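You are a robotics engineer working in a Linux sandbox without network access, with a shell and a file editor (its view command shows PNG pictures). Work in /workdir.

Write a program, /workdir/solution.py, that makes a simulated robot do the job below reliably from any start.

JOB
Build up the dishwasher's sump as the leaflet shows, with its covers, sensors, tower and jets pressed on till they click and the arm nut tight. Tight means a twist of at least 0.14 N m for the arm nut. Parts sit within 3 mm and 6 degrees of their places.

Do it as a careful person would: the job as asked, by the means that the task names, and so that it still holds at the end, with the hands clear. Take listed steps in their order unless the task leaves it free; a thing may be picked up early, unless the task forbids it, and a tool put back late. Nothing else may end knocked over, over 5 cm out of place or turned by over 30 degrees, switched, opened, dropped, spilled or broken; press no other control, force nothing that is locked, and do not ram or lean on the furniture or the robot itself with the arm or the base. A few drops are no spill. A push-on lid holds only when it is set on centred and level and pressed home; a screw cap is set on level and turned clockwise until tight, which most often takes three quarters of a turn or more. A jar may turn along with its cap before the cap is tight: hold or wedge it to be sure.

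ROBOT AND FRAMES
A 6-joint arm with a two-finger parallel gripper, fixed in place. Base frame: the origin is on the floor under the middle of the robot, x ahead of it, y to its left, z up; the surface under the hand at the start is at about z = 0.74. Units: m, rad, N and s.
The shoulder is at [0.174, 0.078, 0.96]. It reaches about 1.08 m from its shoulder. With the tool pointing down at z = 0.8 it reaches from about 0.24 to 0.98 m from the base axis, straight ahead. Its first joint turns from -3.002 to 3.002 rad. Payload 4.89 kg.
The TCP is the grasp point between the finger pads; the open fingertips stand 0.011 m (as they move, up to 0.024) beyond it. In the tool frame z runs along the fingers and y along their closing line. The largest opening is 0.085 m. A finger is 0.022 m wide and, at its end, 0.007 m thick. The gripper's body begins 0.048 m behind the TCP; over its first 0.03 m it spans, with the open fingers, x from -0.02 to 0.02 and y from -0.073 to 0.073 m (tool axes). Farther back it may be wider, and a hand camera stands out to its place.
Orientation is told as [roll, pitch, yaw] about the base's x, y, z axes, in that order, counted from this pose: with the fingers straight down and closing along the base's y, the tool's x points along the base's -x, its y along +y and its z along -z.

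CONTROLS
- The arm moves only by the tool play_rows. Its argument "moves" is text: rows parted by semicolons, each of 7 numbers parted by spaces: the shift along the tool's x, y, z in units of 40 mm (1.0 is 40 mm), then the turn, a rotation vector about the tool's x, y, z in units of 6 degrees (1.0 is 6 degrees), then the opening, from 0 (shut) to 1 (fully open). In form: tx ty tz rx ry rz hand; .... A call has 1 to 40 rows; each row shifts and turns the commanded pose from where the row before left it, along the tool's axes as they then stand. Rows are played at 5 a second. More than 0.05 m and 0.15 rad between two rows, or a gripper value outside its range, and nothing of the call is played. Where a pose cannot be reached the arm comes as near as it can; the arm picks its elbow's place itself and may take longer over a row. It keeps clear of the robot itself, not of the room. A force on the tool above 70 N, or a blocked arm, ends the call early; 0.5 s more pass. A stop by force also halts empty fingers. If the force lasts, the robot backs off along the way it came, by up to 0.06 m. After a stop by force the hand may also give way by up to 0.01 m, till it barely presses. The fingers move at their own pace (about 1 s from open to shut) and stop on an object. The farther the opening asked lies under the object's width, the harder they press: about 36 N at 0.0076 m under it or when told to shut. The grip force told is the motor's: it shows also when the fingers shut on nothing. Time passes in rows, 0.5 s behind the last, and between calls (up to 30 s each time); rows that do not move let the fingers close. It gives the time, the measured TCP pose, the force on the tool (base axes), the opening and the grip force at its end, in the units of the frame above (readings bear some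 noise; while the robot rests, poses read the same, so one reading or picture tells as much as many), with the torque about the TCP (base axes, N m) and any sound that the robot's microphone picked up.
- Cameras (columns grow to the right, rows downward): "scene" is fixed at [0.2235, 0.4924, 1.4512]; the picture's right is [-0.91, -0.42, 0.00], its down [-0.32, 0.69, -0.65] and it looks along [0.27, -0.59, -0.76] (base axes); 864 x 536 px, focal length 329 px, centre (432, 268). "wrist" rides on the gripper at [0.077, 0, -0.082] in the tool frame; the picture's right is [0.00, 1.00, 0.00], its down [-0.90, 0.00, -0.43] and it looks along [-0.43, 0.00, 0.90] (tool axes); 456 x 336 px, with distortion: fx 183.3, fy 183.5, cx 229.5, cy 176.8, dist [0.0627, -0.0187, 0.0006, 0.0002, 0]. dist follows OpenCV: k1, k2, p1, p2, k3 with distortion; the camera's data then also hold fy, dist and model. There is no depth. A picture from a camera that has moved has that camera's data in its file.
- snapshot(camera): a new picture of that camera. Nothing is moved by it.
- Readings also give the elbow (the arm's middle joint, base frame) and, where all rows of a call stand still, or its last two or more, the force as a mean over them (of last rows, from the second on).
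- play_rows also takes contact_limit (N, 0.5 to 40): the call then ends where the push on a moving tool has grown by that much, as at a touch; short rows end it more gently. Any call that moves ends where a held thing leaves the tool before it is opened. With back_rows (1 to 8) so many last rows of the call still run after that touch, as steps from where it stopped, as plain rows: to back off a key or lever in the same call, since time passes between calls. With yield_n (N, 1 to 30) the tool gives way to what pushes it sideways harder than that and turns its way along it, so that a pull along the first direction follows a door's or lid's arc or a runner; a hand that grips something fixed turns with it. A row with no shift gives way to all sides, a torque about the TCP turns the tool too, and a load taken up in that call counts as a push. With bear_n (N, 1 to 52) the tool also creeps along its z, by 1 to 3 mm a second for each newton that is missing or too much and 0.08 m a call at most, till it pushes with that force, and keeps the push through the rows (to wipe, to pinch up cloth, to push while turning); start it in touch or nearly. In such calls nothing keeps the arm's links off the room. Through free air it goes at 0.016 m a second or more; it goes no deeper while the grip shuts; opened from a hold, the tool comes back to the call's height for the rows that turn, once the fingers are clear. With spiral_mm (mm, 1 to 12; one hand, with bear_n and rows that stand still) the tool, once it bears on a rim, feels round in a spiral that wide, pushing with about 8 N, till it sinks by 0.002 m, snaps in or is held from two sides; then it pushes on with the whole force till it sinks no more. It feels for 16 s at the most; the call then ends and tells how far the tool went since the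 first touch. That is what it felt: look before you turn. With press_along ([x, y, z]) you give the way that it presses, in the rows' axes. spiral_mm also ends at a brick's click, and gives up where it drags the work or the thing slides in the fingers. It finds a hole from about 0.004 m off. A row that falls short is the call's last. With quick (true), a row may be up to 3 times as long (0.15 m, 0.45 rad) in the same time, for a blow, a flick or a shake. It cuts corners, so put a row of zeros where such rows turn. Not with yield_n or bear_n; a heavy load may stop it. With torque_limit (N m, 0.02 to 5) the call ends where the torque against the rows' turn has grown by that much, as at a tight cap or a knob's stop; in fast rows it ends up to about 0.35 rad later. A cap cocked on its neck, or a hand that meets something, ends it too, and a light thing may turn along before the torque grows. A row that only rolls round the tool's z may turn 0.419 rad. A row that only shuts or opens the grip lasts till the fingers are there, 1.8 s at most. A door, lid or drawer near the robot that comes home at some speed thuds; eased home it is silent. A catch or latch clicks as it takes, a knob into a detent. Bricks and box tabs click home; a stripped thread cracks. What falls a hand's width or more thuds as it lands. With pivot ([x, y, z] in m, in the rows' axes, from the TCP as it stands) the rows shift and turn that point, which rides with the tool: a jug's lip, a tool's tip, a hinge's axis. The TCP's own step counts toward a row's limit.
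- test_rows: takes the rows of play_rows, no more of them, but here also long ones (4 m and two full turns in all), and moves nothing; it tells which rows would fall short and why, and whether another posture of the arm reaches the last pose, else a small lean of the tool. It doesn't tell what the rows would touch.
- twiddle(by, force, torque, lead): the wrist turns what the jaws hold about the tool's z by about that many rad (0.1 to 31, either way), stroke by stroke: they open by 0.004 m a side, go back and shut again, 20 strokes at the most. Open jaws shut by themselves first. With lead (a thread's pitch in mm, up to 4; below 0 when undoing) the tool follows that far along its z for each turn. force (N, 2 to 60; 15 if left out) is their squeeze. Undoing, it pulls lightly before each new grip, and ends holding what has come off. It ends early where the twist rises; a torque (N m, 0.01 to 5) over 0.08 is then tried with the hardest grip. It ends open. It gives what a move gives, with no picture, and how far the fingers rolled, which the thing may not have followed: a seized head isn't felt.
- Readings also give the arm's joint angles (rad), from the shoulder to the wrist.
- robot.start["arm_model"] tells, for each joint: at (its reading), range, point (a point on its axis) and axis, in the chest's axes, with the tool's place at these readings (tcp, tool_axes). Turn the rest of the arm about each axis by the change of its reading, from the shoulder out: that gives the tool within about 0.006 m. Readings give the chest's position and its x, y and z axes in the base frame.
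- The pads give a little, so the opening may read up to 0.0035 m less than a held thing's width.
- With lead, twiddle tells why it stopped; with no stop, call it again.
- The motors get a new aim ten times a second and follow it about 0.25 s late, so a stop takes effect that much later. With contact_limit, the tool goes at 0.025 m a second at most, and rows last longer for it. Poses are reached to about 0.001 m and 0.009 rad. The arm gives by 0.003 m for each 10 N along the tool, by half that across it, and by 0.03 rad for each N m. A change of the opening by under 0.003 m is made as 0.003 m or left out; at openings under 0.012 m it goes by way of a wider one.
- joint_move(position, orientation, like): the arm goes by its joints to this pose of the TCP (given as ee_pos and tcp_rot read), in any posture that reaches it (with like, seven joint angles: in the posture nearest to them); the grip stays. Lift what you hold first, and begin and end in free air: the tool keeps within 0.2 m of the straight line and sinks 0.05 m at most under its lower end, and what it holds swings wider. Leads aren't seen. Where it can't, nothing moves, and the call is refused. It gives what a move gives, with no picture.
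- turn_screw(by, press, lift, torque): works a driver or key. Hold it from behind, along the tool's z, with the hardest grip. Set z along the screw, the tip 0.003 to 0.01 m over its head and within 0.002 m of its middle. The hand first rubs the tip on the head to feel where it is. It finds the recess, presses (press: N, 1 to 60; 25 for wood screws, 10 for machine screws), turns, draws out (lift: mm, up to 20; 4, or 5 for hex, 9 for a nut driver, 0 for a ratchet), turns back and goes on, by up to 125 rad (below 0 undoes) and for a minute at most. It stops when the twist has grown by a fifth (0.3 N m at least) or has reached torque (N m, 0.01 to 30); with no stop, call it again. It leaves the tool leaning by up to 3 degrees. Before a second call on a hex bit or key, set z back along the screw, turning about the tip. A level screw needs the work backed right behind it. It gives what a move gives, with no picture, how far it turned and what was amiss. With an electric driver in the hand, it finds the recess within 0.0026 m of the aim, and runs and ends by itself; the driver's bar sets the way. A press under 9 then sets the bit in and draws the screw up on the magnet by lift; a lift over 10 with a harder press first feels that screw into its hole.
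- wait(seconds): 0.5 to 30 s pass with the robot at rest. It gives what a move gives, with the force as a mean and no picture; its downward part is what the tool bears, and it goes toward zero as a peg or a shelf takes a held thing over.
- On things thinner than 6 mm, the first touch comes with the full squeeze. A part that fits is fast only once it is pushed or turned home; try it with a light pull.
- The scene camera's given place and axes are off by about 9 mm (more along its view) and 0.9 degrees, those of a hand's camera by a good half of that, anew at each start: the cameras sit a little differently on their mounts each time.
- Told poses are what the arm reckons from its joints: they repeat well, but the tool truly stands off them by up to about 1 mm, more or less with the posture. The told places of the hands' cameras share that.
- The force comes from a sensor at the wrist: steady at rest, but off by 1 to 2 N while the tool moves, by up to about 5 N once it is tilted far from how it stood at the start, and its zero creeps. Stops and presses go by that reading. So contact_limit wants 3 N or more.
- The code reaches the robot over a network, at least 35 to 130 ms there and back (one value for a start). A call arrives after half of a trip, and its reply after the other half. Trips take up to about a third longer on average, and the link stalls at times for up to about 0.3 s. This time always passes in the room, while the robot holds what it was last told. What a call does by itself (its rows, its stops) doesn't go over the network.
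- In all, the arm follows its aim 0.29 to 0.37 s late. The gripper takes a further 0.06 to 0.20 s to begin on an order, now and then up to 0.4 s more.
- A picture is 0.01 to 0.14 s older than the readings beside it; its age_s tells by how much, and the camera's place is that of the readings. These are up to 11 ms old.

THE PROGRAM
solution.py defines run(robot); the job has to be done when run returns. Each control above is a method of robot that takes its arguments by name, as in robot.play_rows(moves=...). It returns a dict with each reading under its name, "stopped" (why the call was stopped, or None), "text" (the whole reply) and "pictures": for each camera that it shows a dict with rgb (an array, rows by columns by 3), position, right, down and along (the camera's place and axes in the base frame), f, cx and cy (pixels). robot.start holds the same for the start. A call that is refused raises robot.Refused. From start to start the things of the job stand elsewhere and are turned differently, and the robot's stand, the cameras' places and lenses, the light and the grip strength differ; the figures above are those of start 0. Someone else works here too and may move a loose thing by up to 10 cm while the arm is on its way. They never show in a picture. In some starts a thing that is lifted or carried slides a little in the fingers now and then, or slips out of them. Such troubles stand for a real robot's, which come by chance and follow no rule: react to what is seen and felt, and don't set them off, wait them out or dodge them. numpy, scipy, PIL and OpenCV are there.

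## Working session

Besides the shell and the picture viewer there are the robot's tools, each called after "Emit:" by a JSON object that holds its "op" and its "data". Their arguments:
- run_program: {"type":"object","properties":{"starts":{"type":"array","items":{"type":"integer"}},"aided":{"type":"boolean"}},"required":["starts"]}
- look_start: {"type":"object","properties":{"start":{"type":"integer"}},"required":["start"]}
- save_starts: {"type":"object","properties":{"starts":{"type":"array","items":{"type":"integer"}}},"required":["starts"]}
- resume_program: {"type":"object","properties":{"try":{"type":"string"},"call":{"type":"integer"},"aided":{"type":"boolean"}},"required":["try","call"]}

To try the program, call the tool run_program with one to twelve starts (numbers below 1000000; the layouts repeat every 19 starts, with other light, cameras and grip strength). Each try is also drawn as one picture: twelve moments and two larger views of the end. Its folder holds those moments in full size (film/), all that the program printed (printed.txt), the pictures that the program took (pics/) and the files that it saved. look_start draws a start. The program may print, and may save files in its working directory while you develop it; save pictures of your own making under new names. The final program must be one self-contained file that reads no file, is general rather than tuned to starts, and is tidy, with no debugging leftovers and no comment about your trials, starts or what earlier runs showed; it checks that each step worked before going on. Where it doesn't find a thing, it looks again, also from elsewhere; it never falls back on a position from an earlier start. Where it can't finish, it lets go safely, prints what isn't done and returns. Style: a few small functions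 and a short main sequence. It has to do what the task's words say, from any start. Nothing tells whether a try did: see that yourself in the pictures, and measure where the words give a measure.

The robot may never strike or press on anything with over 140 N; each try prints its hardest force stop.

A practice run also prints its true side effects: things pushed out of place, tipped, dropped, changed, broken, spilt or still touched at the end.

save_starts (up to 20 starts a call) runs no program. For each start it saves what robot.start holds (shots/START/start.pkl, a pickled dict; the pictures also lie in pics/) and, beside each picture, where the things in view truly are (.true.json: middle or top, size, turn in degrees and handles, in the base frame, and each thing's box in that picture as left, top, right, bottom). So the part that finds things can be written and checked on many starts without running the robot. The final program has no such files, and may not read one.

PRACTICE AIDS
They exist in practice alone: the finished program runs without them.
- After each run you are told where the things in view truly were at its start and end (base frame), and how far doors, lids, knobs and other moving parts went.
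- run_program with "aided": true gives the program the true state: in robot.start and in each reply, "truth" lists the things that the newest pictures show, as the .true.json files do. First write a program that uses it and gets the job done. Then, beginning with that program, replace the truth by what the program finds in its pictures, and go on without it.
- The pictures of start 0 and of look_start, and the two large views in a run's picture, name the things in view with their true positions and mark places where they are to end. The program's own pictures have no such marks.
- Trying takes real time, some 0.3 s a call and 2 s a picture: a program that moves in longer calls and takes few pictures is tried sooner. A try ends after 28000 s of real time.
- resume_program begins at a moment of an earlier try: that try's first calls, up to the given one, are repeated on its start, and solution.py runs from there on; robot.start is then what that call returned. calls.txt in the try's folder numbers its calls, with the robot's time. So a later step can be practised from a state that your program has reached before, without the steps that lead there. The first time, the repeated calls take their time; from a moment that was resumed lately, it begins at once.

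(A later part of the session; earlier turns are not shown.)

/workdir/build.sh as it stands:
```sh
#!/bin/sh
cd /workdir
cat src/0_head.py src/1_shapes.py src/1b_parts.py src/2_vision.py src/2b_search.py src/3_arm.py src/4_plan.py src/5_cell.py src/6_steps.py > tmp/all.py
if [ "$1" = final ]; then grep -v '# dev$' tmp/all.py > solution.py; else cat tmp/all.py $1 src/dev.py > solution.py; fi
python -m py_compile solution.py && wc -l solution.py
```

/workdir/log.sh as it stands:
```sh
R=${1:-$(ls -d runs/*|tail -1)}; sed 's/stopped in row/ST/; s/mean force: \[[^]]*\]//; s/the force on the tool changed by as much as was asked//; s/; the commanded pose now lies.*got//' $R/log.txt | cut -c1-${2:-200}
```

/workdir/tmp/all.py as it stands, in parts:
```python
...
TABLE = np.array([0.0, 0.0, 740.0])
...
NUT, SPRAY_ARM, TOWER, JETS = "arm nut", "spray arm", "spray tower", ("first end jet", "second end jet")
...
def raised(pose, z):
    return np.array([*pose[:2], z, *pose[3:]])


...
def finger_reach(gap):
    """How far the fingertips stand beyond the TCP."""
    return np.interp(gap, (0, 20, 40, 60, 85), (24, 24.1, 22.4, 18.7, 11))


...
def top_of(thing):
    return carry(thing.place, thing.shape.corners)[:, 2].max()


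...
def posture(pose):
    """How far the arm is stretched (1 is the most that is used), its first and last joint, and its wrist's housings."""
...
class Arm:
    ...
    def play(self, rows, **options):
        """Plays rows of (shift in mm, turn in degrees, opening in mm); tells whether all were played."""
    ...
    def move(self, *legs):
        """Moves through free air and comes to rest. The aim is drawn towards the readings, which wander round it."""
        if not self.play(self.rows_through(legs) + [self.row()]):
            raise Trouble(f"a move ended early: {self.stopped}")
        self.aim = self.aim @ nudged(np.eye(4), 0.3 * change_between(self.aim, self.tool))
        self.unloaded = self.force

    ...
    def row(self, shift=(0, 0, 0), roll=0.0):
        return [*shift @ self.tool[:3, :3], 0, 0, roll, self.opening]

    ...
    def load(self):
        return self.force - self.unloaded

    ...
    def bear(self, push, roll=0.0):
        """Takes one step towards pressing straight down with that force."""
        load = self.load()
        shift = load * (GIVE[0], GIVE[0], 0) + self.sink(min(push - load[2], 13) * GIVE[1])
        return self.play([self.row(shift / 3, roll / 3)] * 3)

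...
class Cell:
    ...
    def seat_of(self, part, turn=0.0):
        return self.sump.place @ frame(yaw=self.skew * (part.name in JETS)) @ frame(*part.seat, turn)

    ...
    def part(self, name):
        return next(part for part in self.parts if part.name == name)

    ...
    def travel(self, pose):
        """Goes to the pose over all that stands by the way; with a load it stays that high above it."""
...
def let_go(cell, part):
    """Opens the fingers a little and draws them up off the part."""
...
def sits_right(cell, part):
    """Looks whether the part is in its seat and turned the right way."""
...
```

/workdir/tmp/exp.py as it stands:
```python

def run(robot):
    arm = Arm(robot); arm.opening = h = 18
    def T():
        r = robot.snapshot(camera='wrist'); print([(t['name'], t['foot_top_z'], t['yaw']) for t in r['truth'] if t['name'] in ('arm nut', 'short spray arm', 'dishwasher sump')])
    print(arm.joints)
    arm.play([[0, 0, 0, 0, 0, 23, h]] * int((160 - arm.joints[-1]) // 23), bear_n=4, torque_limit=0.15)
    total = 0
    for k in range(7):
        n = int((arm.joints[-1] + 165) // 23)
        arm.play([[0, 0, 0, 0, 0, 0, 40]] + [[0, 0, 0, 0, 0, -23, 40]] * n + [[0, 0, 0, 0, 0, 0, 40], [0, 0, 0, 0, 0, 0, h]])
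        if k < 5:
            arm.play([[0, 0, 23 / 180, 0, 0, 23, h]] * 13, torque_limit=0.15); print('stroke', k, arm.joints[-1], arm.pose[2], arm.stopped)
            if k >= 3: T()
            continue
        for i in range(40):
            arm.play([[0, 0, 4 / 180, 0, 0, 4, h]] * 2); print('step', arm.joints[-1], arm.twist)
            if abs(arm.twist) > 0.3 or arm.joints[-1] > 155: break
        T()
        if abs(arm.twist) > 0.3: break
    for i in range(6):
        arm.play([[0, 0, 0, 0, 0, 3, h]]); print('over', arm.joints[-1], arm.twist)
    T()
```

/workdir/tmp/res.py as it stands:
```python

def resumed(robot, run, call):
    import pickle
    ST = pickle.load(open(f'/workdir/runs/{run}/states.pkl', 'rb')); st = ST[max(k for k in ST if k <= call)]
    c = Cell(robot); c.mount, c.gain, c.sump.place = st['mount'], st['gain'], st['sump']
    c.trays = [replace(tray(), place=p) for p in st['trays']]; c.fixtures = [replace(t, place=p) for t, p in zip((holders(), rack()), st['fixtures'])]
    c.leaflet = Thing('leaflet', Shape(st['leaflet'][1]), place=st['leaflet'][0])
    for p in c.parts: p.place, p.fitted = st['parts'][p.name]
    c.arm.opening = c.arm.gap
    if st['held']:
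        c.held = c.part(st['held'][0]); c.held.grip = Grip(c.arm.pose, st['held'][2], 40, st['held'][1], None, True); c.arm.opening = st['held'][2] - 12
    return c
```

```bash
cd /workdir && for d in runs/*; do if [ -f $d/log.txt ] && grep -q "heard: pop" $d/log.txt; then echo $d $(grep "heard" $d/log.txt | sed 's/^ *\(#[0-9]*\) t\([0-9]*\).*heard: \([a-z]*\).*/\1@\2:\3/' | tr '\n' ' '); fi; done; grep -l twid runs/*/log.txt
```

```text
runs/013_start3 #79@132:snap #92@152:snap #106@175:snap #137@242:snap #161@279:snap #210@362:snap #234@425:pop
runs/014_start1 #69@116:snap #94@156:snap #112@188:snap #133@234:snap #148@259:snap #208@370:snap #327@603:pop
runs/014_start11 #69@113:snap #83@137:snap #106@169:snap #138@229:snap #153@255:snap #202@335:snap #318@555:pop
runs/014_start12 #68@120:snap #82@144:snap #95@167:snap #116@213:snap #130@239:snap #180@323:snap #263@494:pop #271@506:snap #348@610:pop #352@615:snap #357@626:pop #361@632:snap #365@640:pop #369@649:snap #373@657:pop #376@664:snap #380@672:pop #384@680:snap #388@688:pop
runs/014_start2 #68@115:snap #81@137:snap #95@159:snap #116@202:snap #131@225:snap #178@303:snap #251@435:pop #259@448:snap
runs/014_start4 #84@139:snap #96@160:snap #119@197:snap #146@246:snap #168@280:snap #206@347:snap #281@497:pop #286@504:snap
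runs/014_start5 #80@131:snap #92@151:snap #106@175:snap #126@211:snap #144@239:snap #184@307:snap #257@439:pop #266@451:snap #404@616:pop #412@626:snap #414@629:pop
runs/014_start6 #72@132:snap #86@157:snap #101@184:snap #121@228:snap #136@254:snap #187@343:snap #309@584:pop
runs/014_start9 #71@126:snap #85@151:snap #100@179:snap #120@218:snap #136@248:snap #186@334:snap #271@507:pop #280@520:snap
runs/015_start0 #57@106:snap #116@210:pop #117@211:snap
runs/015_start1 #33@61:snap #99@307:pop
runs/015_start10 #34@66:snap #132@255:pop
runs/015_start11 #68@114:snap #126@220:pop #127@221:snap
runs/015_start12 #44@79:snap #99@193:pop #100@194:snap
runs/015_start5 #70@116:snap #117@195:pop
runs/015_start6 #70@128:snap #134@378:pop
runs/016_start0 #35@66:snap #87@288:pop
runs/016_start1 #33@66:snap #72@134:pop #73@201:snap
runs/016_start11 #34@61:snap #74@241:pop #75@242:snap
runs/016_start12 #44@80:snap #95@304:pop
runs/016_start6 #46@82:snap #86@159:pop #87@160:snap
runs/017_start0 #33@64:snap #42@77:pop #48@85:snap #85@128:pop #100@144:snap #110@157:pop #116@166:snap #137@189:pop #168@230:snap
runs/017_start12 #44@80:snap #99@152:pop #124@181:snap #171@242:pop #232@324:snap
runs/017_start6 #44@82:snap #102@159:pop #126@188:snap #166@242:pop #168@245:snap #199@289:pop #223@318:snap
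runs/018_start0 #35@72:snap #87@171:pop
runs/018_start1 #33@67:snap #60@118:pop
runs/018_start11 #34@69:snap #83@168:pop
runs/018_start12 #44@87:snap #81@157:pop #88@167:snap
runs/018_start16 #45@88:snap #92@174:pop #125@231:snap #149@283:pop
runs/018_start2 #33@68:snap #74@139:pop #77@143:snap
runs/018_start5 #34@71:snap #83@154:pop #91@164:snap
runs/018_start6 #44@88:snap #92@183:pop
runs/018_start7 #33@72:snap #68@138:pop #77@150:snap
runs/018_start9 #44@85:snap #144@268:pop #145@270:snap
runs/019_start0 #33@72:snap #80@160:pop #81@161:snap #89@179:pop #260@475:snap #286@531:snap
runs/019_start1 #33@70:snap #71@142:pop #85@166:snap
runs/019_start12 #44@89:snap #96@193:pop #97@194:snap #128@264:pop #152@302:snap #186@371:snap #212@428:snap
runs/019_start16 #45@90:snap #109@232:pop #110@233:snap #127@264:pop #143@291:snap #149@299:pop #152@302:snap #160@317:pop #221@426:snap #249@488:snap
runs/019_start2 #33@72:snap #102@196:pop #118@224:snap #122@234:pop #123@235:snap #147@282:pop #214@399:snap #240@455:snap
runs/019_start5 #34@74:snap #93@178:pop
runs/019_start6 #44@90:snap #115@237:pop #119@241:snap #127@259:pop #143@287:snap #205@394:snap #231@453:snap
runs/019_start7 #33@73:snap #85@174:pop #86@176:snap #140@284:snap #186@368:snap
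runs/021_start39 #68@127:snap #82@155:snap #97@186:snap #119@238:snap #135@269:snap #174@346:snap #268@549:pop #270@552:snap #364@738:snap #400@825:snap
runs/021_start41 #73@142:snap #87@172:snap #101@203:snap #151@323:snap #165@354:snap #216@455:snap #305@647:pop #307@650:snap #407@858:snap #443@946:snap
runs/021_start45 #81@151:snap #93@173:snap #109@203:snap #153@293:snap #167@318:snap #206@392:snap #302@584:pop #304@587:snap #387@738:snap #423@815:snap
runs/021_start47 #72@168:snap #85@196:snap #100@229:snap #120@275:snap #134@306:snap #184@404:snap #270@598:pop #272@601:snap #363@794:snap #388@856:snap
runs/021_start49 #68@167:snap #82@196:snap #97@226:snap #143@338:snap #157@368:snap #196@452:snap #287@662:pop #289@665:snap #389@882:snap #434@982:snap
runs/021_start52 #68@127:snap #91@169:snap #103@193:snap #123@240:snap #138@274:snap #176@352:snap #251@508:pop #258@519:snap #364@746:snap #409@848:snap
runs/021_start53 #79@144:snap #91@166:snap #104@190:snap #125@231:snap #149@269:snap #198@354:snap #269@497:pop #385@715:snap #421@790:snap
runs/021_start54 #73@153:snap #88@181:snap #113@226:snap #132@272:snap #147@301:snap #199@400:snap #270@556:pop #387@792:snap #432@893:snap
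runs/015_start0/log.txt
runs/015_start1/log.txt
runs/015_start10/log.txt
runs/015_start11/log.txt
runs/015_start12/log.txt
runs/015_start2/log.txt
runs/015_start4/log.txt
runs/015_start5/log.txt
runs/015_start6/log.txt
runs/016_start0/log.txt
runs/016_start1/log.txt
runs/016_start11/log.txt
runs/016_start12/log.txt
runs/016_start6/log.txt
```

```bash
cd /workdir && cp -r src tmp/src_v5 && grep -n "hold arm nut" -B3 -A6 runs/021_start49/log.txt | cut -c1-150; ls tmp/*.py; sed -n 1,60p tmp/exp4.py 2>/dev/null; ./log.sh runs/021_start49 150 | sed -n '/#318 /,/#345 /p'
```

```text
386-   #266 t613 w2752 play n1  p(658.4 526.6 29.5) y-75 l0 F[-0.5, 0.6, 0.8] T0.020 g29.5/42 
387-   #267 t621 w2795 play n37  p(675.4 334.0 157.4) y172 l-0 F[-0.2, 0.5, 0.2] T-0.010 g29.5/43 
388-   #268 snapshot
389:  hold arm nut 0.34 0.39 1 0
390-  sump 0.42 [0.3 0.1] -0.1
391-   #269 t624 w2807 play n2  p(675.2 334.0 151.3) y172 l-0 F[0.0, 0.2, 0.7] T0.000 g29.5/43 
392-   #270 t626 w2825 play n3 {'contact_limit': 5} p(674.8 334.8 145.9) y172 l0 F[-0.4, 0.8, 1.2] T-0.010 g29.5/42 stopped in row 3: the force on the
393-  lowered arm nut (0, 0) 5 -0.1
394-   #271 t628 w2847 play n3  p(674.8 335.0 145.8) y142 l0 F[-0.1, 2.9, 8.2] T0.020 g29.5/43 
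395-   #272 t629 w2870 play n3  p(675.0 335.2 145.6) y112 l0 F[-1.1, 2.6, 12.1] T0.020 g29.5/43 
tmp/a.py
tmp/all.py
tmp/armerr.py
tmp/b.py
tmp/brief.py
tmp/c.py
tmp/d.py
tmp/disc.py
tmp/drops.py
tmp/e.py
tmp/exp.py
tmp/exp1.py
tmp/exp2.py
tmp/exp3.py
tmp/exp4.py
tmp/exp5.py
tmp/fit.py
tmp/holds.py
tmp/hu.py
tmp/pin.py
tmp/plan.py
tmp/res.py
tmp/seat.py
tmp/seated.py
tmp/seated2.py
tmp/shapes0.py
tmp/slips.py
tmp/st.py
tmp/sumpfit.py
tmp/survey.py
tmp/t1.py
tmp/tr.py
tmp/tum.py
tmp/v1.py

def show_truth(cell, tag):
    r = cell.robot.snapshot(camera="scene")
    print("X", tag, round(heading(cell.sump.place), 1), [(t['name'][:11], round(t['foot_top_z'][0]*1000-740), t['yaw'], t['tilt']) for t in r['truth'] if t['name'] in ('spray tower','short spray arm','arm nut') or 'jet' in t['name']])


def run(robot):
    cell = Cell(robot); arm = cell.arm
    survey(cell)
    for name in [TOWER, "arm bearing", SPRAY_ARM, NUT, *JETS]:
        install(cell, cell.part(name))
        if name in (NUT, *JETS): show_truth(cell, name)
    nut = cell.part(NUT)
    pose = np.array([*nut.place[:2, 3], 111 + 4 + finger_reach(30), 0, 0]); pose[3] = posture(pose)[1]
    arm.opening = 42; cell.travel(raised(pose, 170)); arm.feel_down(pose); arm.popped = False
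    arm.grip(18); arm.bear(8); z = arm.twist; out = []
    for i in range(8):
        arm.bear(8, roll=5); out.append(round(arm.twist - z, 2))
    print("X grip twist", out, arm.popped); arm.grip(42); arm.move((raised(pose, 200), SLOW)); show_truth(cell, "end")
   #318 t727 w3817 play n2 {'bear_n': 46} p(676.1 334.7 152.0) y-145 l0 F[-3.9, -1.7, 46.4] T0.020 g8.4/2 
  X tight [0.03 0.04 0.05 0.03]
   #319 t728 w3838 play n3  p(676.2 334.7 152.4) y-145 l0 F[1.0, 2.2, 12.7] T-0.020 g8.4/3 
   #320 t730 w3851 play n3  p(674.8 333.7 160.0) y-145 l0 F[-0.4, 0.9, -0.2] T-0.020 g12.1/0 ST 3: the held thing left the tool; the commanded pose is
   #321 t733 w3863 play n14  p(674.8 333.8 160.2) y177 l0 F[-0.1, 0.1, -0.1] T-0.030 g12.1/0 
   #322 t735 w3868 play n2  p(674.9 334.0 157.5) y178 l0 F[0.0, 1.1, 0.4] T0.000 g12.1/0 
   #323 t737 w3878 play n4 {'contact_limit': 5.0} p(674.8 333.9 152.8) y178 l0 F[0.4, 0.7, 1.7] T0.010 g12.1/0 ST 4: ; the commanded pose now lies on 
   #324 t739 w3897 play n3  p(674.7 333.9 152.6) y178 l0 F[-2.3, 0.0, 10.8] T0.010 g12.1/0 
   #325 t740 w3916 play n3  p(674.7 333.8 152.4) y178 l0 F[-3.3, 1.4, 20.5] T0.010 g12.1/0 
   #326 t744 w3967 play n13 {'bear_n': 30, 'torque_limit': 0.18} p(675.9 333.7 150.8) y-121 l0 F[-3.5, -0.2, 30.5] T0.040 g12.4/1 
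  X spin 111.4 [-3.5 -1.3 30.1] 0.04 139 True False
   #327 t746 w3987 play n3  p(675.7 333.7 151.0) y-121 l0 F[-0.3, 1.3, 18.4] T0.000 g12.1/0 
   #328 t747 w4005 play n3  p(675.8 333.7 150.9) y-121 l0 F[-1.2, 0.9, 24.0] T0.000 g12.4/1 
   #329 t749 w4024 play n3  p(675.5 333.8 150.7) y-121 l0 F[-1.1, -0.6, 34.3] T0.000 g12.4/2 
   #330 t750 w4041 play n2 {'bear_n': 46} p(675.9 333.4 150.6) y-127 l1 F[-5.8, -2.1, 45.9] T0.050 g12.7/3 
   #331 t752 w4058 play n2 {'bear_n': 46} p(675.7 333.5 150.6) y-133 l0 F[-4.9, -2.6, 46.3] T0.030 g12.7/3 
   #332 t753 w4073 play n2 {'bear_n': 46} p(675.5 333.6 150.5) y-139 l0 F[-4.8, -2.8, 46.7] T0.040 g12.7/2 
   #333 t755 w4089 play n2 {'bear_n': 46} p(675.4 333.4 150.5) y-145 l1 F[-6.4, -1.6, 46.1] T0.030 g12.7/2 
  X tight [0.05 0.03 0.04 0.03]
   #334 t756 w4109 play n3  p(675.4 333.7 151.0) y-145 l0 F[0.5, 1.4, 12.8] T-0.010 g12.1/0 
   #335 t758 w4124 play n3  p(673.6 333.0 159.4) y-145 l-0 F[-0.5, 0.9, -0.1] T-0.020 g12.1/0 
   #336 t762 w4136 play n14  p(673.8 333.3 159.4) y176 l-0 F[-0.1, 0.7, 0.6] T0.000 g12.1/0 
   #337 t763 w4141 play n2  p(675.7 334.6 155.7) y177 l-0 F[-0.4, 0.5, 0.3] T0.000 g12.1/0 
   #338 t765 w4152 play n4 {'contact_limit': 5.0} p(675.3 333.7 151.3) y177 l-0 F[-0.2, 1.2, 2.0] T0.000 g12.1/0 ST 4: ; the commanded pose now lies o
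   #339 t767 w4173 play n3  p(675.3 333.8 151.0) y177 l0 F[-2.6, 0.1, 10.9] T0.000 g12.1/1 
   #340 t768 w4195 play n3  p(675.2 333.8 150.8) y177 l0 F[-2.7, -1.3, 20.7] T0.000 g12.4/1 
   #341 t771 w4239 play n13 {'bear_n': 30, 'torque_limit': 0.18} p(675.9 335.3 150.2) y-34 l-0 F[-1.9, 0.9, 4.8] T0.000 g12.4/0 ST 11: the torque grew
  X spin 110.8 [-1.5  0.4  4.5] 0.0 51 True True
   #342 t773 w4260 play n3  p(676.0 335.4 149.9) y-31 l-0 F[-1.2, 2.1, 10.5] T-0.030 g12.1/0 
   #343 t775 w4286 play n3  p(676.0 335.4 149.7) y-31 l-0 F[-3.0, 1.6, 20.7] T-0.040 g12.4/1 
   #344 t777 w4306 play n3  p(675.9 335.3 149.7) y-31 l-0 F[-2.6, -0.1, 30.8] T-0.030 g12.4/1 
   #345 t778 w4322 play n2 {'bear_n': 46} p(676.5 335.5 149.2) y-36 l-0 F[-4.0, -1.8, 43.6] T0.320 g12.7/2 
```

```bash
cd /workdir && cat > tmp/exp6.py <<'EOF'

def truth(cell, tag):
    r = cell.robot.snapshot(camera="scene")
    print("X", tag, [(t['name'][:11], np.round(np.array(t['middle'])*1000-TABLE, 1).tolist() if 'middle' in t else t, t.get('yaw'), t.get('tilt')) for t in r['truth'] if t['name'] in ('spray tower','arm nut')])


def creep(arm, push):
    for _ in range(9):
        if arm.load()[2] > push - 1.2:
            return True
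        arm.bear(push)
    return False


def run(robot):
    cell = resumed(robot, "021_start49", 269); arm = cell.arm
    nut = cell.part(NUT)
    truth(cell, "begin")
    arm.move((raised(arm.pose, 148.3), 2))
    creep(arm, 3)
    let_go(cell, nut)
    nut.place = cell.seat_of(nut)
    truth(cell, "released")
    reach = finger_reach(12)
    pose = np.array([*nut.place[:2, 3], top_of(nut) + reach + 2.5, 0, 0])
    pose[3] = posture(pose)[1] + 160
    arm.opening = 12
    cell.travel(raised(pose, pose[2] + 12))
    for i, push in enumerate((3, 3, 4, 4, 5, 5, 4, 4, 4)):
        arm.move((pose, 3))
        zero = arm.twist
        creep(arm, 3)
        opts = dict(yield_n=1) if i == 2 else {}
        try:
            stalled = not arm.play([arm.row(roll=23)] * 13, bear_n=push, **opts)
        except robot.Refused as e:
            print("X refused", e)
            stalled = not arm.play([arm.row(roll=23)] * 13, bear_n=push)
        nut.place[2, 3] = arm.pose[2] - reach - nut.shape.height
        print("X spin", push, round(nut.place[2, 3], 1), arm.load().round(1), round(arm.twist - zero, 2), round(arm.joints[-1]), arm.popped, stalled)
        pose[2] = top_of(nut) + reach + 2.5
        arm.play([arm.row((0, 0, 4))] + [arm.row()])
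        arm.aim = arm.tool
        arm.play([arm.row(roll=-23)] * int((arm.joints[-1] + 165) // 23))
    truth(cell, "end")
EOF
cat tmp/res.py tmp/exp6.py > tmp/exp.py && ./build.sh tmp/exp.py
```

```text
1778 solution.py
```

Emit:
{"op": "resume_program", "data": {"try": "021_start49", "call": 269, "aided": true}}

```text
start 49: the program ran to its end; ended at 764 s after 74 calls; force stops 0; side effects: none; picture: runs/022_start49/film.png
truly, at the start (base frame, m): dishwasher sump middle [0.675, 0.335, 0.767], turned -98.0 degrees; check valve middle [0.71, 0.057, 0.757], turned -105.0 degrees; drain rotor middle [0.779, 0.137, 0.758], turned -109.0 degrees; flood float middle [0.72, 0.123, 0.754], turned 33.0 degrees; diverter gear middle [0.868, -0.067, 0.748], turned -90.0 degrees; diverter disc middle [0.868, 0.005, 0.751], turned -90.0 degrees; fine filter middle [0.735, 0.635, 0.768], turned -90.0 degrees; flat screen middle [0.855, 0.59, 0.758], turned -90.0 degrees; coarse filter middle [0.735, 0.548, 0.766], turned -90.0 degrees; arm bearing middle [0.667, 0.629, 0.747], turned -36.0 degrees; short spray arm middle [0.76, 0.718, 0.755], turned 0.0 degrees; valve cap middle [0.661, -0.009, 0.754], turned 39.0 degrees; drain cover middle [0.78, 0.055, 0.754], turned -90.0 degrees; float stop middle [0.886, -0.157, 0.747], turned 138.0 degrees; soil sensor middle [0.724, -0.172, 0.753], turned 13.0 degrees; heat probe middle [0.73, -0.009, 0.751], turned 60.0 degrees
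truly, at the end (base frame, m): dishwasher sump middle [0.675, 0.335, 0.767], turned -98.0 degrees; flood float middle [0.739, 0.29, 0.77], turned 40.0 degrees; fine filter middle [0.686, 0.41, 0.785], turned -83.0 degrees; flat screen middle [0.681, 0.378, 0.802], turned -99.0 degrees; coarse filter middle [0.685, 0.411, 0.805], turned -98.0 degrees; short spray arm middle [0.675, 0.335, 0.845], turned 83.0 degrees; valve cap middle [0.691, 0.232, 0.782], turned 46.0 degrees; drain cover middle [0.616, 0.254, 0.783], turned -83.0 degrees; float stop middle [0.739, 0.29, 0.792], turned 146.0 degrees; soil sensor middle [0.603, 0.34, 0.775], turned 21.0 degrees; heat probe middle [0.612, 0.404, 0.776], turned 65.0 degrees; spray tower middle [0.675, 0.335, 0.816], turned -82.0 degrees; arm nut middle [0.675, 0.335, 0.859], turned 51.0 degrees; end jet middle [0.625, 0.146, 0.75], turned 158.0 degrees; end jet middle [0.64, 0.035, 0.75], turned -90.0 degrees; blue filter tray middle [0.76, 0.63, 0.746], turned -90.0 degrees
sim 764 wall 750 foot_top_z': [0.772, 0.861]}, -82.0, 0), ('arm nut', {'name': 'arm nut', 'centre': [0.675, 0.335, 0.859], 'size': [0.03, 0.03, 0.015], 'yaw': 51.0, 'tilt': 0, 'foot_top_z': [0.851, 0.866]}, 51.0, 0)]
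```

```bash
cd /workdir && ./log.sh runs/022_start49 170 | cut -c1-170
```

```text
   #1 snapshot
X begin [('spray tower', {'name': 'spray tower', 'centre': [0.675, 0.335, 0.816], 'size': [0.073, 0.073, 0.088], 'yaw': -82.0, 'tilt': 0, 'foot_top_z': [0.772, 0.861]}, -
   #2 t625 w14 play n3  p(675.0 334.3 147.9) y172 l0 F[-1.1, 1.6, 1.0] T0.000 g29.5/43 
   #3 t627 w30 play n3  p(674.9 334.7 146.4) y172 l0 F[-0.9, 1.3, -0.6] T0.000 g29.5/43 
   #4 t628 w46 play n3  p(674.9 334.6 146.4) y172 l0 F[-2.6, 4.5, 2.2] T-0.020 g29.5/42 
   #5 t630 w60 play n3  p(674.9 334.7 146.3) y172 l0 F[-2.0, 1.1, 4.4] T-0.010 g29.5/43 
   #6 t632 w72 play n1  p(674.9 334.7 146.4) y172 l0 F[-0.3, 0.7, 0.5] T0.000 g36.3/0 
   #7 t633 w76 play n4  p(674.7 334.7 171.2) y172 l0 F[-0.3, 0.3, 0.4] T-0.010 g36.3/0 
   #8 snapshot
X released [('spray tower', {'name': 'spray tower', 'centre': [0.675, 0.335, 0.816], 'size': [0.073, 0.073, 0.088], 'yaw': -82.0, 'tilt': 0, 'foot_top_z': [0.772, 0.861]}
   #9 t635 w81 play n4  p(675.1 333.0 174.3) y177 l0 F[-0.3, 0.4, -0.2] T-0.010 g11.5/0 
   #10 t637 w85 play n5  p(675.1 334.0 162.1) y177 l0 F[-0.4, 0.1, 0.5] T0.000 g11.5/0 
   #11 t638 w88 play n3  p(675.3 334.1 161.2) y177 l0 F[-0.6, -0.5, 0.1] T0.020 g11.5/0 
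   #12 t640 w93 play n3  p(675.3 334.2 159.7) y177 l0 F[-0.4, 0.0, 1.5] T0.010 g11.5/0 
   #13 t641 w108 play n3  p(675.3 334.2 159.6) y177 l0 F[-0.6, 0.0, 3.1] T0.010 g11.5/0 
   #14 t645 w141 play n13 {'bear_n': 3} p(675.2 334.0 159.1) y-122 l0 F[0.2, 1.0, 2.9] T0.000 g11.5/0 
X spin 3 119.7 [0.6 0.9 2.4] 0.0 139 False False
   #15 t646 w149 play n2  p(674.9 334.0 163.1) y-122 l0 F[-0.4, 1.0, 0.2] T-0.020 g11.5/0 
   #16 t650 w158 play n13  p(674.9 333.9 163.2) y177 l-0 F[-0.4, 0.8, 0.3] T0.000 g11.5/0 
   #17 t651 w162 play n2  p(674.9 333.9 161.1) y178 l-0 F[0.2, 0.5, 0.9] T-0.010 g11.5/0 
   #18 t652 w166 play n3  p(675.0 334.0 160.1) y178 l-0 F[-0.6, 0.3, 0.5] T0.000 g11.5/0 
   #19 t654 w174 play n3  p(675.0 333.8 159.3) y178 l-0 F[-0.5, 0.9, 2.5] T0.000 g11.5/0 
   #20 t655 w188 play n3  p(675.0 333.8 159.3) y178 l0 F[-0.5, 1.0, 3.8] T0.000 g11.5/0 
   #21 t659 w233 play n13 {'bear_n': 3} p(675.3 333.8 158.2) y-122 l0 F[0.0, 0.4, 2.6] T0.020 g11.5/0 
X spin 3 118.8 [-0.2 -0.1  1.7] 0.03 139 False False
   #22 t660 w244 play n2  p(675.2 333.7 161.7) y-122 l-0 F[-0.5, 0.6, 0.5] T-0.010 g11.5/0 
   #23 t664 w253 play n13  p(675.2 333.8 161.8) y178 l-0 F[-0.2, 1.0, 0.5] T0.020 g11.5/0 
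   #24 t665 w257 play n2  p(675.2 333.7 161.0) y178 l-0 F[-0.1, 0.4, 1.1] T0.010 g11.5/0 
   #25 t666 w261 play n3  p(675.3 333.9 159.8) y178 l-0 F[-0.1, 0.6, 0.9] T0.000 g11.5/0 
   #26 t668 w265 play n3  p(675.2 333.7 159.1) y178 l-0 F[-0.2, 0.7, 1.1] T-0.010 g11.5/0 
   #27 t669 w276 play n3  p(674.8 333.9 158.6) y178 l0 F[0.5, 0.2, 3.2] T-0.020 g11.5/0 
   #28 t673 w319 play n13 {'bear_n': 4, 'yield_n': 1} p(675.9 334.6 157.4) y-122 l1 F[1.3, 0.7, 2.3] T0.020 g11.5/0 
X spin 4 118.0 [1.4 0.3 1.2] 0.01 139 False False
   #29 t674 w328 play n2  p(675.2 334.5 160.6) y-122 l1 F[-0.7, 0.4, 0.0] T-0.010 g11.5/0 
   #30 t678 w337 play n13  p(675.3 334.5 160.7) y177 l-0 F[-0.1, 0.9, -0.1] T-0.010 g11.5/0 
   #31 t679 w340 play n2  p(674.8 333.8 159.9) y178 l0 F[-0.1, 0.8, 0.4] T0.000 g11.5/0 
   #32 t680 w344 play n3  p(674.8 333.8 158.8) y178 l-0 F[0.0, 1.3, 0.4] T0.000 g11.5/0 
   #33 t682 w348 play n3  p(675.0 333.7 158.1) y178 l-0 F[0.0, 1.5, 1.0] T0.010 g11.5/0 
   #34 t683 w358 play n3  p(675.0 333.8 157.2) y178 l0 F[-0.1, 1.0, 1.9] T0.000 g11.5/0 
   #35 t685 w372 play n3  p(675.0 333.8 157.2) y178 l0 F[-0.1, 1.5, 3.7] T0.000 g11.5/0 
   #36 t689 w412 play n13 {'bear_n': 4} p(675.3 333.6 156.3) y-121 l0 F[-0.4, 0.8, 3.2] T0.010 g11.5/0 
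X spin 4 116.9 [-0.3  0.   2.8] 0.01 139 False False
   #37 t690 w421 play n2  p(675.3 333.4 159.3) y-121 l0 F[-0.6, 0.8, 0.4] T-0.010 g11.5/0 
   #38 t693 w427 play n13  p(675.4 333.4 159.3) y178 l0 F[-0.4, 0.0, 0.1] T-0.010 g11.5/0 
   #39 t695 w430 play n2  p(674.3 333.8 158.2) y178 l0 F[-0.5, 0.1, 0.4] T-0.010 g11.5/0 
   #40 t696 w433 play n3  p(674.3 333.8 157.3) y178 l0 F[-0.3, 0.2, 0.7] T0.000 g11.5/0 
   #41 t698 w439 play n3  p(674.3 333.8 156.4) y178 l0 F[-0.6, 0.3, 0.6] T-0.010 g11.5/0 
   #42 t699 w450 play n3  p(674.3 333.8 156.3) y178 l0 F[-0.5, 0.6, 2.6] T0.000 g11.5/0 
   #43 t703 w481 play n13 {'bear_n': 5} p(674.9 334.2 154.9) y-122 l0 F[-0.2, 1.0, 3.3] T0.010 g11.5/0 
X spin 5 115.5 [0.3 0.9 2.9] 0.02 139 False False
   #44 t704 w488 play n2  p(674.6 334.0 157.5) y-122 l0 F[-0.1, 0.1, 0.4] T-0.030 g11.5/0 
   #45 t708 w495 play n13  p(674.6 334.0 157.5) y177 l-0 F[-0.5, 0.9, 0.6] T0.000 g11.5/0 
   #46 t709 w498 play n2  p(674.6 334.0 157.5) y177 l-0 F[-0.4, 0.9, 0.5] T-0.010 g11.5/0 
   #47 t710 w500 play n3  p(675.6 333.5 156.6) y177 l-0 F[-0.5, 0.8, 0.7] T-0.010 g11.5/0 
   #48 t712 w503 play n3  p(675.5 333.8 155.4) y177 l-0 F[0.1, 0.6, 0.7] T0.000 g11.5/0 
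   #49 t713 w511 play n3  p(675.7 333.6 155.0) y177 l-0 F[0.0, 0.5, 3.3] T-0.010 g11.5/0 
   #50 t717 w545 play n13 {'bear_n': 5} p(674.7 334.2 153.8) y-122 l0 F[0.5, 2.5, 4.5] T0.010 g11.5/0 
X spin 5 114.4 [0.9 1.6 4. ] 0.02 139 False False
   #51 t718 w551 play n2  p(674.7 333.8 156.1) y-122 l0 F[-0.3, 0.4, 0.6] T-0.020 g11.5/0 
   #52 t722 w558 play n13  p(674.8 333.7 156.0) y178 l-0 F[0.0, 1.0, 0.3] T-0.010 g11.5/0 
   #53 t723 w560 play n2  p(675.4 333.7 156.4) y178 l-0 F[-0.5, 0.9, 0.9] T0.000 g11.5/0 
   #54 t724 w563 play n3  p(675.5 333.6 155.4) y178 l-0 F[-0.8, 1.1, 0.6] T-0.010 g11.5/0 
   #55 t726 w565 play n3  p(675.2 333.6 154.1) y178 l-0 F[-0.4, 1.0, 0.7] T0.000 g11.5/0 
   #56 t727 w573 play n3  p(675.2 333.6 153.6) y178 l-0 F[-0.5, 0.7, 3.1] T-0.010 g11.5/0 
   #57 t731 w603 play n13 {'bear_n': 4} p(675.1 333.9 152.7) y-122 l-0 F[-0.9, 0.9, 3.3] T0.020 g11.5/0 
X spin 4 113.3 [-0.4  0.   2.4] 0.02 139 False False
   #58 t732 w610 play n2  p(675.2 333.6 155.9) y-122 l-0 F[-1.1, 1.0, 0.1] T-0.010 g11.5/0 
   #59 t736 w617 play n13  p(675.2 333.6 156.1) y178 l0 F[-0.3, 1.0, 0.1] T-0.010 g11.5/0 
   #60 t737 w619 play n2  p(675.2 333.6 155.0) y178 l-0 F[-0.1, 0.6, 0.3] T-0.010 g11.5/0 
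   #61 t738 w622 play n3  p(675.1 333.5 154.4) y178 l-0 F[-0.8, 0.3, 1.2] T-0.010 g11.5/0 
   #62 t740 w625 play n3  p(675.2 333.7 153.5) y178 l-0 F[-0.3, 0.2, 0.7] T-0.010 g11.5/0 
   #63 t741 w631 play n3  p(675.3 333.6 152.7) y178 l-0 F[-0.1, 0.2, 2.6] T-0.010 g11.5/0 
   #64 t745 w665 play n13 {'bear_n': 4} p(675.3 333.2 151.6) y-122 l0 F[-0.4, 0.8, 3.3] T0.020 g11.5/0 
X spin 4 112.2 [-0.3  0.2  3. ] 0.03 139 False False
   #65 t746 w672 play n2  p(675.1 333.3 154.6) y-122 l0 F[-0.2, 1.2, 0.4] T-0.020 g11.5/0 
   #66 t750 w679 play n13  p(675.2 333.2 154.6) y178 l0 F[-0.3, 0.6, 0.3] T0.010 g11.5/0 
   #67 t751 w681 play n2  p(675.1 334.2 154.7) y178 l0 F[-0.1, 0.7, 0.1] T0.010 g11.5/0 
   #68 t752 w684 play n3  p(675.0 334.3 153.7) y178 l0 F[-0.6, 0.4, 0.4] T-0.010 g11.5/0 
   #69 t754 w689 play n3  p(674.9 334.4 151.9) y178 l0 F[-0.4, 0.5, 1.0] T0.000 g11.5/0 
   #70 t755 w700 play n3  p(674.9 334.4 151.8) y178 l0 F[-0.6, 0.7, 3.1] T0.000 g11.5/0 
   #71 t759 w734 play n13 {'bear_n': 4} p(674.9 334.4 150.5) y-122 l0 F[-1.1, 0.8, 4.9] T0.030 g11.5/0 
X spin 4 111.1 [-1.   0.1  4.8] 0.02 139 False False
   #72 t760 w741 play n2  p(674.9 334.0 153.2) y-121 l0 F[-0.3, 0.8, 0.0] T0.000 g11.5/0 
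   #73 t764 w749 play n13  p(675.0 334.0 153.2) y178 l0 F[-0.3, 0.3, 0.4] T-0.010 g11.5/0 
   #74 snapshot
X end [('spray tower', {'name': 'spray tower', 'centre': [0.675, 0.335, 0.816], 'size': [0.073, 0.073, 0.088], 'yaw': -82.0, 'tilt': 0, 'foot_top_z': [0.772, 0.861]}, -82
```

```bash
cd /workdir && grep -h "lowered arm nut" runs/021*/log.txt | tr '\n' ';'; cat > tmp/exp6.py <<'EOF'
OFF = (1.3, -0.9)
def truth(cell, tag):
    r = cell.robot.snapshot(camera="scene")
    print("X", tag, [(t['name'][:11], t['centre'], t['foot_top_z'], t.get('yaw'), t.get('tilt')) for t in r['truth'] if t['name'] in ('spray tower','arm nut')])


def creep(arm, push):
    for _ in range(9):
        if arm.load()[2] > push - 1.2:
            return True
        arm.bear(push)
    return False


def run(robot):
    cell = resumed(robot, "021_start49", 269); arm = cell.arm
    nut = cell.part(NUT)
    p = arm.pose.copy(); p[:2] += OFF
    arm.move((p, 2))
    arm.move((raised(p, 148.3), 2))
    let_go(cell, nut)
    nut.place = cell.seat_of(nut)
    truth(cell, "released")
    print("X", sits_right(cell, nut))
    reach = finger_reach(12)
    pose = np.array([*nut.place[:2, 3], top_of(nut) + reach + 2.5, 0, 0])
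    pose[3] = posture(pose)[1] + 160
    arm.opening = 12
    cell.travel(raised(pose, pose[2] + 12))
    for i, push in enumerate((6, 6)):
        arm.move((pose, 3))
        zero = arm.twist
        creep(arm, 4)
        stalled = not arm.play([arm.row(roll=23)] * 13, bear_n=push)
        nut.place[2, 3] = arm.pose[2] - reach - nut.shape.height
        print("X spin", push, round(nut.place[2, 3], 1), arm.load().round(1), round(arm.twist - zero, 2), round(arm.joints[-1]), arm.popped, stalled)
        pose[2] = top_of(nut) + reach + 2.5
        arm.play([arm.row((0, 0, 4))] + [arm.row()])
        arm.aim = arm.tool
        arm.play([arm.row(roll=-23)] * int((arm.joints[-1] + 165) // 23))
    truth(cell, "end")
EOF
cat tmp/res.py tmp/exp6.py > tmp/exp.py && ./build.sh tmp/exp.py
```

```text
  lowered arm nut (0, 0) 5 -0.3;  lowered arm nut (0, 0) 5 -0.2;  lowered arm nut (0, 0) 5 -0.3;  lowered arm nut (0, 0) 5 0.1;  lowered arm nut (0, 0) 5 0.1;  lowered arm nut (0, 0) 5 -0.1;  lowered arm nut (0, 0) 5 -0.2;  lowered arm nut (0, 0) 5 1.0;  lowered arm nut (0, 0) 5 0.1;  lowered arm nut (0, 0) 5 0.2;  lowered arm nut (0, 0) 5 -0.1;1774 solution.py
```

Emit:
{"op": "resume_program", "data": {"try": "021_start49", "call": 269, "aided": true}}

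```text
start 49: the program ran to its end; ended at 663 s after 24 calls; force stops 0; side effects: none; picture: runs/023_start49/film.png
truly, at the start (base frame, m): dishwasher sump middle [0.675, 0.335, 0.767], turned -98.0 degrees; check valve middle [0.71, 0.057, 0.757], turned -105.0 degrees; drain rotor middle [0.779, 0.137, 0.758], turned -109.0 degrees; flood float middle [0.72, 0.123, 0.754], turned 33.0 degrees; diverter gear middle [0.868, -0.067, 0.748], turned -90.0 degrees; diverter disc middle [0.868, 0.005, 0.751], turned -90.0 degrees; fine filter middle [0.735, 0.635, 0.768], turned -90.0 degrees; flat screen middle [0.855, 0.59, 0.758], turned -90.0 degrees; coarse filter middle [0.735, 0.548, 0.766], turned -90.0 degrees; arm bearing middle [0.667, 0.629, 0.747], turned -36.0 degrees; short spray arm middle [0.76, 0.718, 0.755], turned 0.0 degrees; valve cap middle [0.661, -0.009, 0.754], turned 39.0 degrees; drain cover middle [0.78, 0.055, 0.754], turned -90.0 degrees; float stop middle [0.886, -0.157, 0.747], turned 138.0 degrees; soil sensor middle [0.724, -0.172, 0.753], turned 13.0 degrees; heat probe middle [0.73, -0.009, 0.751], turned 60.0 degrees
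truly, at the end (base frame, m): dishwasher sump middle [0.675, 0.335, 0.767], turned -98.0 degrees; flood float middle [0.739, 0.29, 0.77], turned 40.0 degrees; fine filter middle [0.686, 0.411, 0.785], turned -83.0 degrees; flat screen middle [0.681, 0.378, 0.802], turned -99.0 degrees; coarse filter middle [0.685, 0.411, 0.805], turned -98.0 degrees; short spray arm middle [0.675, 0.335, 0.845], turned -74.0 degrees; valve cap middle [0.691, 0.232, 0.782], turned 46.0 degrees; drain cover middle [0.615, 0.254, 0.783], turned -83.0 degrees; float stop middle [0.739, 0.29, 0.792], turned 146.0 degrees; soil sensor middle [0.603, 0.34, 0.775], turned 21.0 degrees; heat probe middle [0.612, 0.404, 0.776], turned 65.0 degrees; spray tower middle [0.675, 0.335, 0.816], turned -82.0 degrees; arm nut middle [0.675, 0.335, 0.858], turned 46.0 degrees; end jet middle [0.625, 0.146, 0.75], turned 158.0 degrees; end jet middle [0.64, 0.035, 0.75], turned -90.0 degrees; blue filter tray middle [0.76, 0.63, 0.746], turned -90.0 degrees
sim 663 wall 276 X spin 6 110.1 [-0.4  1.1  4.8] 0.03 139 False False
X end [('spray tower', [0.675, 0.335, 0.816], [0.772, 0.861], -82.0, 0), ('arm nut', [0.675, 0.335, 0.858], [0.85, 0.865], 46.0, 0)]
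```

```bash
cd /workdir; ./log.sh "" 200
```

```text
   #1 t625 w3 play n2  p(676.2 332.8 151.5) y172 l0 F[-0.9, 0.5, 0.1] T-0.010 g29.5/43 
   #2 t626 w7 play n3  p(676.5 332.8 147.8) y172 l0 F[-0.1, 0.3, 0.4] T0.010 g29.5/43 
   #3 t628 w11 play n1  p(676.5 332.8 147.8) y172 l0 F[-0.1, 0.2, 0.4] T0.010 g36.3/0 
   #4 t629 w14 play n4  p(676.4 332.7 172.4) y172 l0 F[-0.2, 1.0, -0.1] T-0.020 g36.3/0 
   #5 snapshot
X released [('spray tower', [0.675, 0.335, 0.816], [0.772, 0.861], -82.0, 0), ('arm nut', [0.677, 0.334, 0.863], [0.848, 0.878], 110.0, 24)]
   #6 snapshot
  seated arm nut 0.3 [ 0.7  3.3 -0. ] 0
X True
   #7 t631 w19 play n2  p(674.7 334.5 174.5) y178 l0 F[0.0, 0.2, -0.1] T-0.030 g11.5/0 
   #8 t633 w23 play n6  p(675.1 334.3 162.5) y178 l0 F[-0.4, 0.2, 1.0] T0.000 g11.5/0 
   #9 t634 w25 play n3  p(675.2 334.1 160.9) y178 l0 F[0.0, -0.4, 0.9] T0.010 g11.5/0 
   #10 t636 w29 play n3  p(675.3 334.4 159.6) y178 l0 F[-0.1, 0.4, 0.4] T0.010 g11.5/0 
   #11 t637 w40 play n3  p(674.9 334.8 158.8) y178 l0 F[-1.0, 1.6, 3.3] T0.010 g11.5/1 
   #12 t639 w51 play n3  p(674.8 334.9 158.6) y178 l0 F[-1.4, 1.5, 3.3] T0.010 g11.5/1 
   #13 t640 w62 play n3  p(674.0 334.6 157.8) y178 l0 F[-1.3, 2.1, 3.9] T-0.010 g11.5/1 
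   #14 t644 w98 play n13 {'bear_n': 6} p(675.1 334.1 149.5) y-122 l-0 F[-0.2, 1.2, 5.2] T0.020 g11.5/0 
X spin 6 110.1 [0.2 1.  4.2] 0.02 139 False False
   #15 t645 w107 play n2  p(674.9 334.0 151.4) y-122 l-0 F[-0.2, 0.9, 0.0] T-0.010 g11.5/0 
   #16 t649 w118 play n13  p(675.1 334.0 151.5) y178 l0 F[-0.1, 0.5, 0.5] T-0.010 g11.5/0 
   #17 t650 w122 play n2  p(675.1 334.0 151.6) y178 l0 F[-0.1, 0.4, 0.5] T-0.010 g11.5/0 
   #18 t651 w126 play n3  p(675.0 333.4 150.7) y177 l0 F[-0.3, 0.2, 0.6] T0.020 g11.5/0 
   #19 t653 w137 play n3  p(674.6 333.4 149.7) y178 l0 F[-0.6, 0.4, 1.5] T0.000 g11.5/0 
   #20 t654 w158 play n3  p(674.6 333.5 149.6) y178 l0 F[-0.9, 0.4, 5.0] T0.000 g11.5/0 
   #21 t658 w243 play n13 {'bear_n': 6} p(674.8 333.6 149.5) y-121 l0 F[-0.5, 1.5, 5.3] T0.020 g11.5/0 
X spin 6 110.1 [-0.4  1.1  4.8] 0.03 139 False False
   #22 t659 w260 play n2  p(674.9 333.6 150.7) y-121 l0 F[-0.4, 0.0, 0.0] T-0.010 g11.5/0 
   #23 t663 w274 play n13  p(675.1 333.6 150.7) y178 l0 F[0.1, 0.9, 0.4] T0.010 g11.5/0 
   #24 snapshot
X end [('spray tower', [0.675, 0.335, 0.816], [0.772, 0.861], -82.0, 0), ('arm nut', [0.675, 0.335, 0.858], [0.85, 0.865], 46.0, 0)]
```

```bash
cd /workdir && sed -i 's/^OFF = .*/OFF = (0.3, -0.3)/; s/148.3), 2/147.2), 2/; s/enumerate((6, 6))/enumerate((6,))/' tmp/exp6.py && cat tmp/res.py tmp/exp6.py > tmp/exp.py && ./build.sh tmp/exp.py
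```

```text
1774 solution.py
```

Emit:
{"op": "resume_program", "data": {"try": "021_start49", "call": 269, "aided": true}}

```text
start 49: the program ran to its end; ended at 646 s after 15 calls; force stops 0; side effects: none; picture: runs/024_start49/film.png
truly, at the start (base frame, m): dishwasher sump middle [0.675, 0.335, 0.767], turned -98.0 degrees; check valve middle [0.71, 0.057, 0.757], turned -105.0 degrees; drain rotor middle [0.779, 0.137, 0.758], turned -109.0 degrees; flood float middle [0.72, 0.123, 0.754], turned 33.0 degrees; diverter gear middle [0.868, -0.067, 0.748], turned -90.0 degrees; diverter disc middle [0.868, 0.005, 0.751], turned -90.0 degrees; fine filter middle [0.735, 0.635, 0.768], turned -90.0 degrees; flat screen middle [0.855, 0.59, 0.758], turned -90.0 degrees; coarse filter middle [0.735, 0.548, 0.766], turned -90.0 degrees; arm bearing middle [0.667, 0.629, 0.747], turned -36.0 degrees; short spray arm middle [0.76, 0.718, 0.755], turned 0.0 degrees; valve cap middle [0.661, -0.009, 0.754], turned 39.0 degrees; drain cover middle [0.78, 0.055, 0.754], turned -90.0 degrees; float stop middle [0.886, -0.157, 0.747], turned 138.0 degrees; soil sensor middle [0.724, -0.172, 0.753], turned 13.0 degrees; heat probe middle [0.73, -0.009, 0.751], turned 60.0 degrees
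truly, at the end (base frame, m): dishwasher sump middle [0.675, 0.335, 0.767], turned -98.0 degrees; flood float middle [0.739, 0.29, 0.77], turned 40.0 degrees; fine filter middle [0.686, 0.411, 0.785], turned -83.0 degrees; flat screen middle [0.682, 0.378, 0.802], turned -99.0 degrees; coarse filter middle [0.685, 0.411, 0.805], turned -98.0 degrees; short spray arm middle [0.675, 0.335, 0.845], turned 83.0 degrees; valve cap middle [0.691, 0.232, 0.782], turned 46.0 degrees; drain cover middle [0.616, 0.254, 0.783], turned -83.0 degrees; float stop middle [0.739, 0.29, 0.792], turned 146.0 degrees; soil sensor middle [0.603, 0.34, 0.775], turned 21.0 degrees; heat probe middle [0.612, 0.404, 0.776], turned 65.0 degrees; spray tower middle [0.675, 0.335, 0.816], turned -82.0 degrees; arm nut middle [0.675, 0.335, 0.866], turned -148.0 degrees; end jet middle [0.625, 0.146, 0.75], turned 158.0 degrees; end jet middle [0.64, 0.035, 0.75], turned -90.0 degrees; blue filter tray middle [0.76, 0.63, 0.746], turned -90.0 degrees
sim 646 wall 188 X spin 6 119.0 [-0.4  0.4  4. ] 0.02 139 False False
X end [('spray tower', [0.675, 0.335, 0.816], [0.772, 0.861], -82.0, 0), ('arm nut', [0.675, 0.335, 0.866], [0.859, 0.874], -148.0, 0)]
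```

```bash
cd /workdir; ./log.sh "" 200
```

```text
   #1 t625 w7 play n2  p(675.2 334.2 151.5) y172 l0 F[-0.7, 0.6, 0.3] T-0.010 g29.5/43 
   #2 t627 w26 play n4  p(674.9 334.3 147.1) y172 l0 F[-1.6, 3.4, 1.1] T0.000 g29.5/43 
   #3 t628 w40 play n1  p(676.0 333.7 146.9) y172 l0 F[-0.5, 0.0, 0.3] T0.000 g36.3/0 
   #4 t630 w46 play n4  p(676.0 333.7 172.0) y172 l0 F[-0.4, 0.5, 0.2] T-0.030 g36.3/0 
   #5 snapshot
X released [('spray tower', [0.675, 0.335, 0.816], [0.772, 0.861], -82.0, 0), ('arm nut', [0.675, 0.335, 0.868], [0.86, 0.875], 121.0, 0)]
   #6 snapshot
  seated arm nut 0.47 [-1.1  0.4 -0. ] 0
X True
   #7 t631 w55 play n2  p(674.7 333.4 174.3) y177 l0 F[-0.4, 0.6, 0.4] T-0.020 g11.5/0 
   #8 t633 w62 play n5  p(674.6 333.3 162.7) y177 l0 F[-0.5, 0.4, 0.7] T0.000 g11.5/0 
   #9 t635 w67 play n3  p(674.6 333.2 160.8) y177 l0 F[-0.7, 0.6, 0.7] T0.010 g11.5/0 
   #10 t636 w79 play n3  p(674.8 333.5 159.9) y177 l0 F[-0.6, 0.7, 0.4] T-0.010 g11.5/0 
   #11 t638 w101 play n3  p(674.9 333.5 159.7) y177 l0 F[-1.4, 0.6, 4.2] T0.000 g11.5/0 
   #12 t641 w159 play n13 {'bear_n': 6} p(675.0 333.9 158.4) y-121 l-0 F[-0.9, 0.8, 4.7] T0.020 g11.5/0 
X spin 6 119.0 [-0.4  0.4  4. ] 0.02 139 False False
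   #13 t642 w172 play n2  p(674.3 333.0 160.4) y-122 l-0 F[0.3, 0.2, 0.4] T-0.010 g11.5/0 
   #14 t646 w186 play n13  p(674.9 333.5 160.1) y177 l0 F[-0.4, 0.9, 0.4] T0.000 g11.5/0 
   #15 snapshot
X end [('spray tower', [0.675, 0.335, 0.816], [0.772, 0.861], -82.0, 0), ('arm nut', [0.675, 0.335, 0.866], [0.859, 0.874], -148.0, 0)]
```

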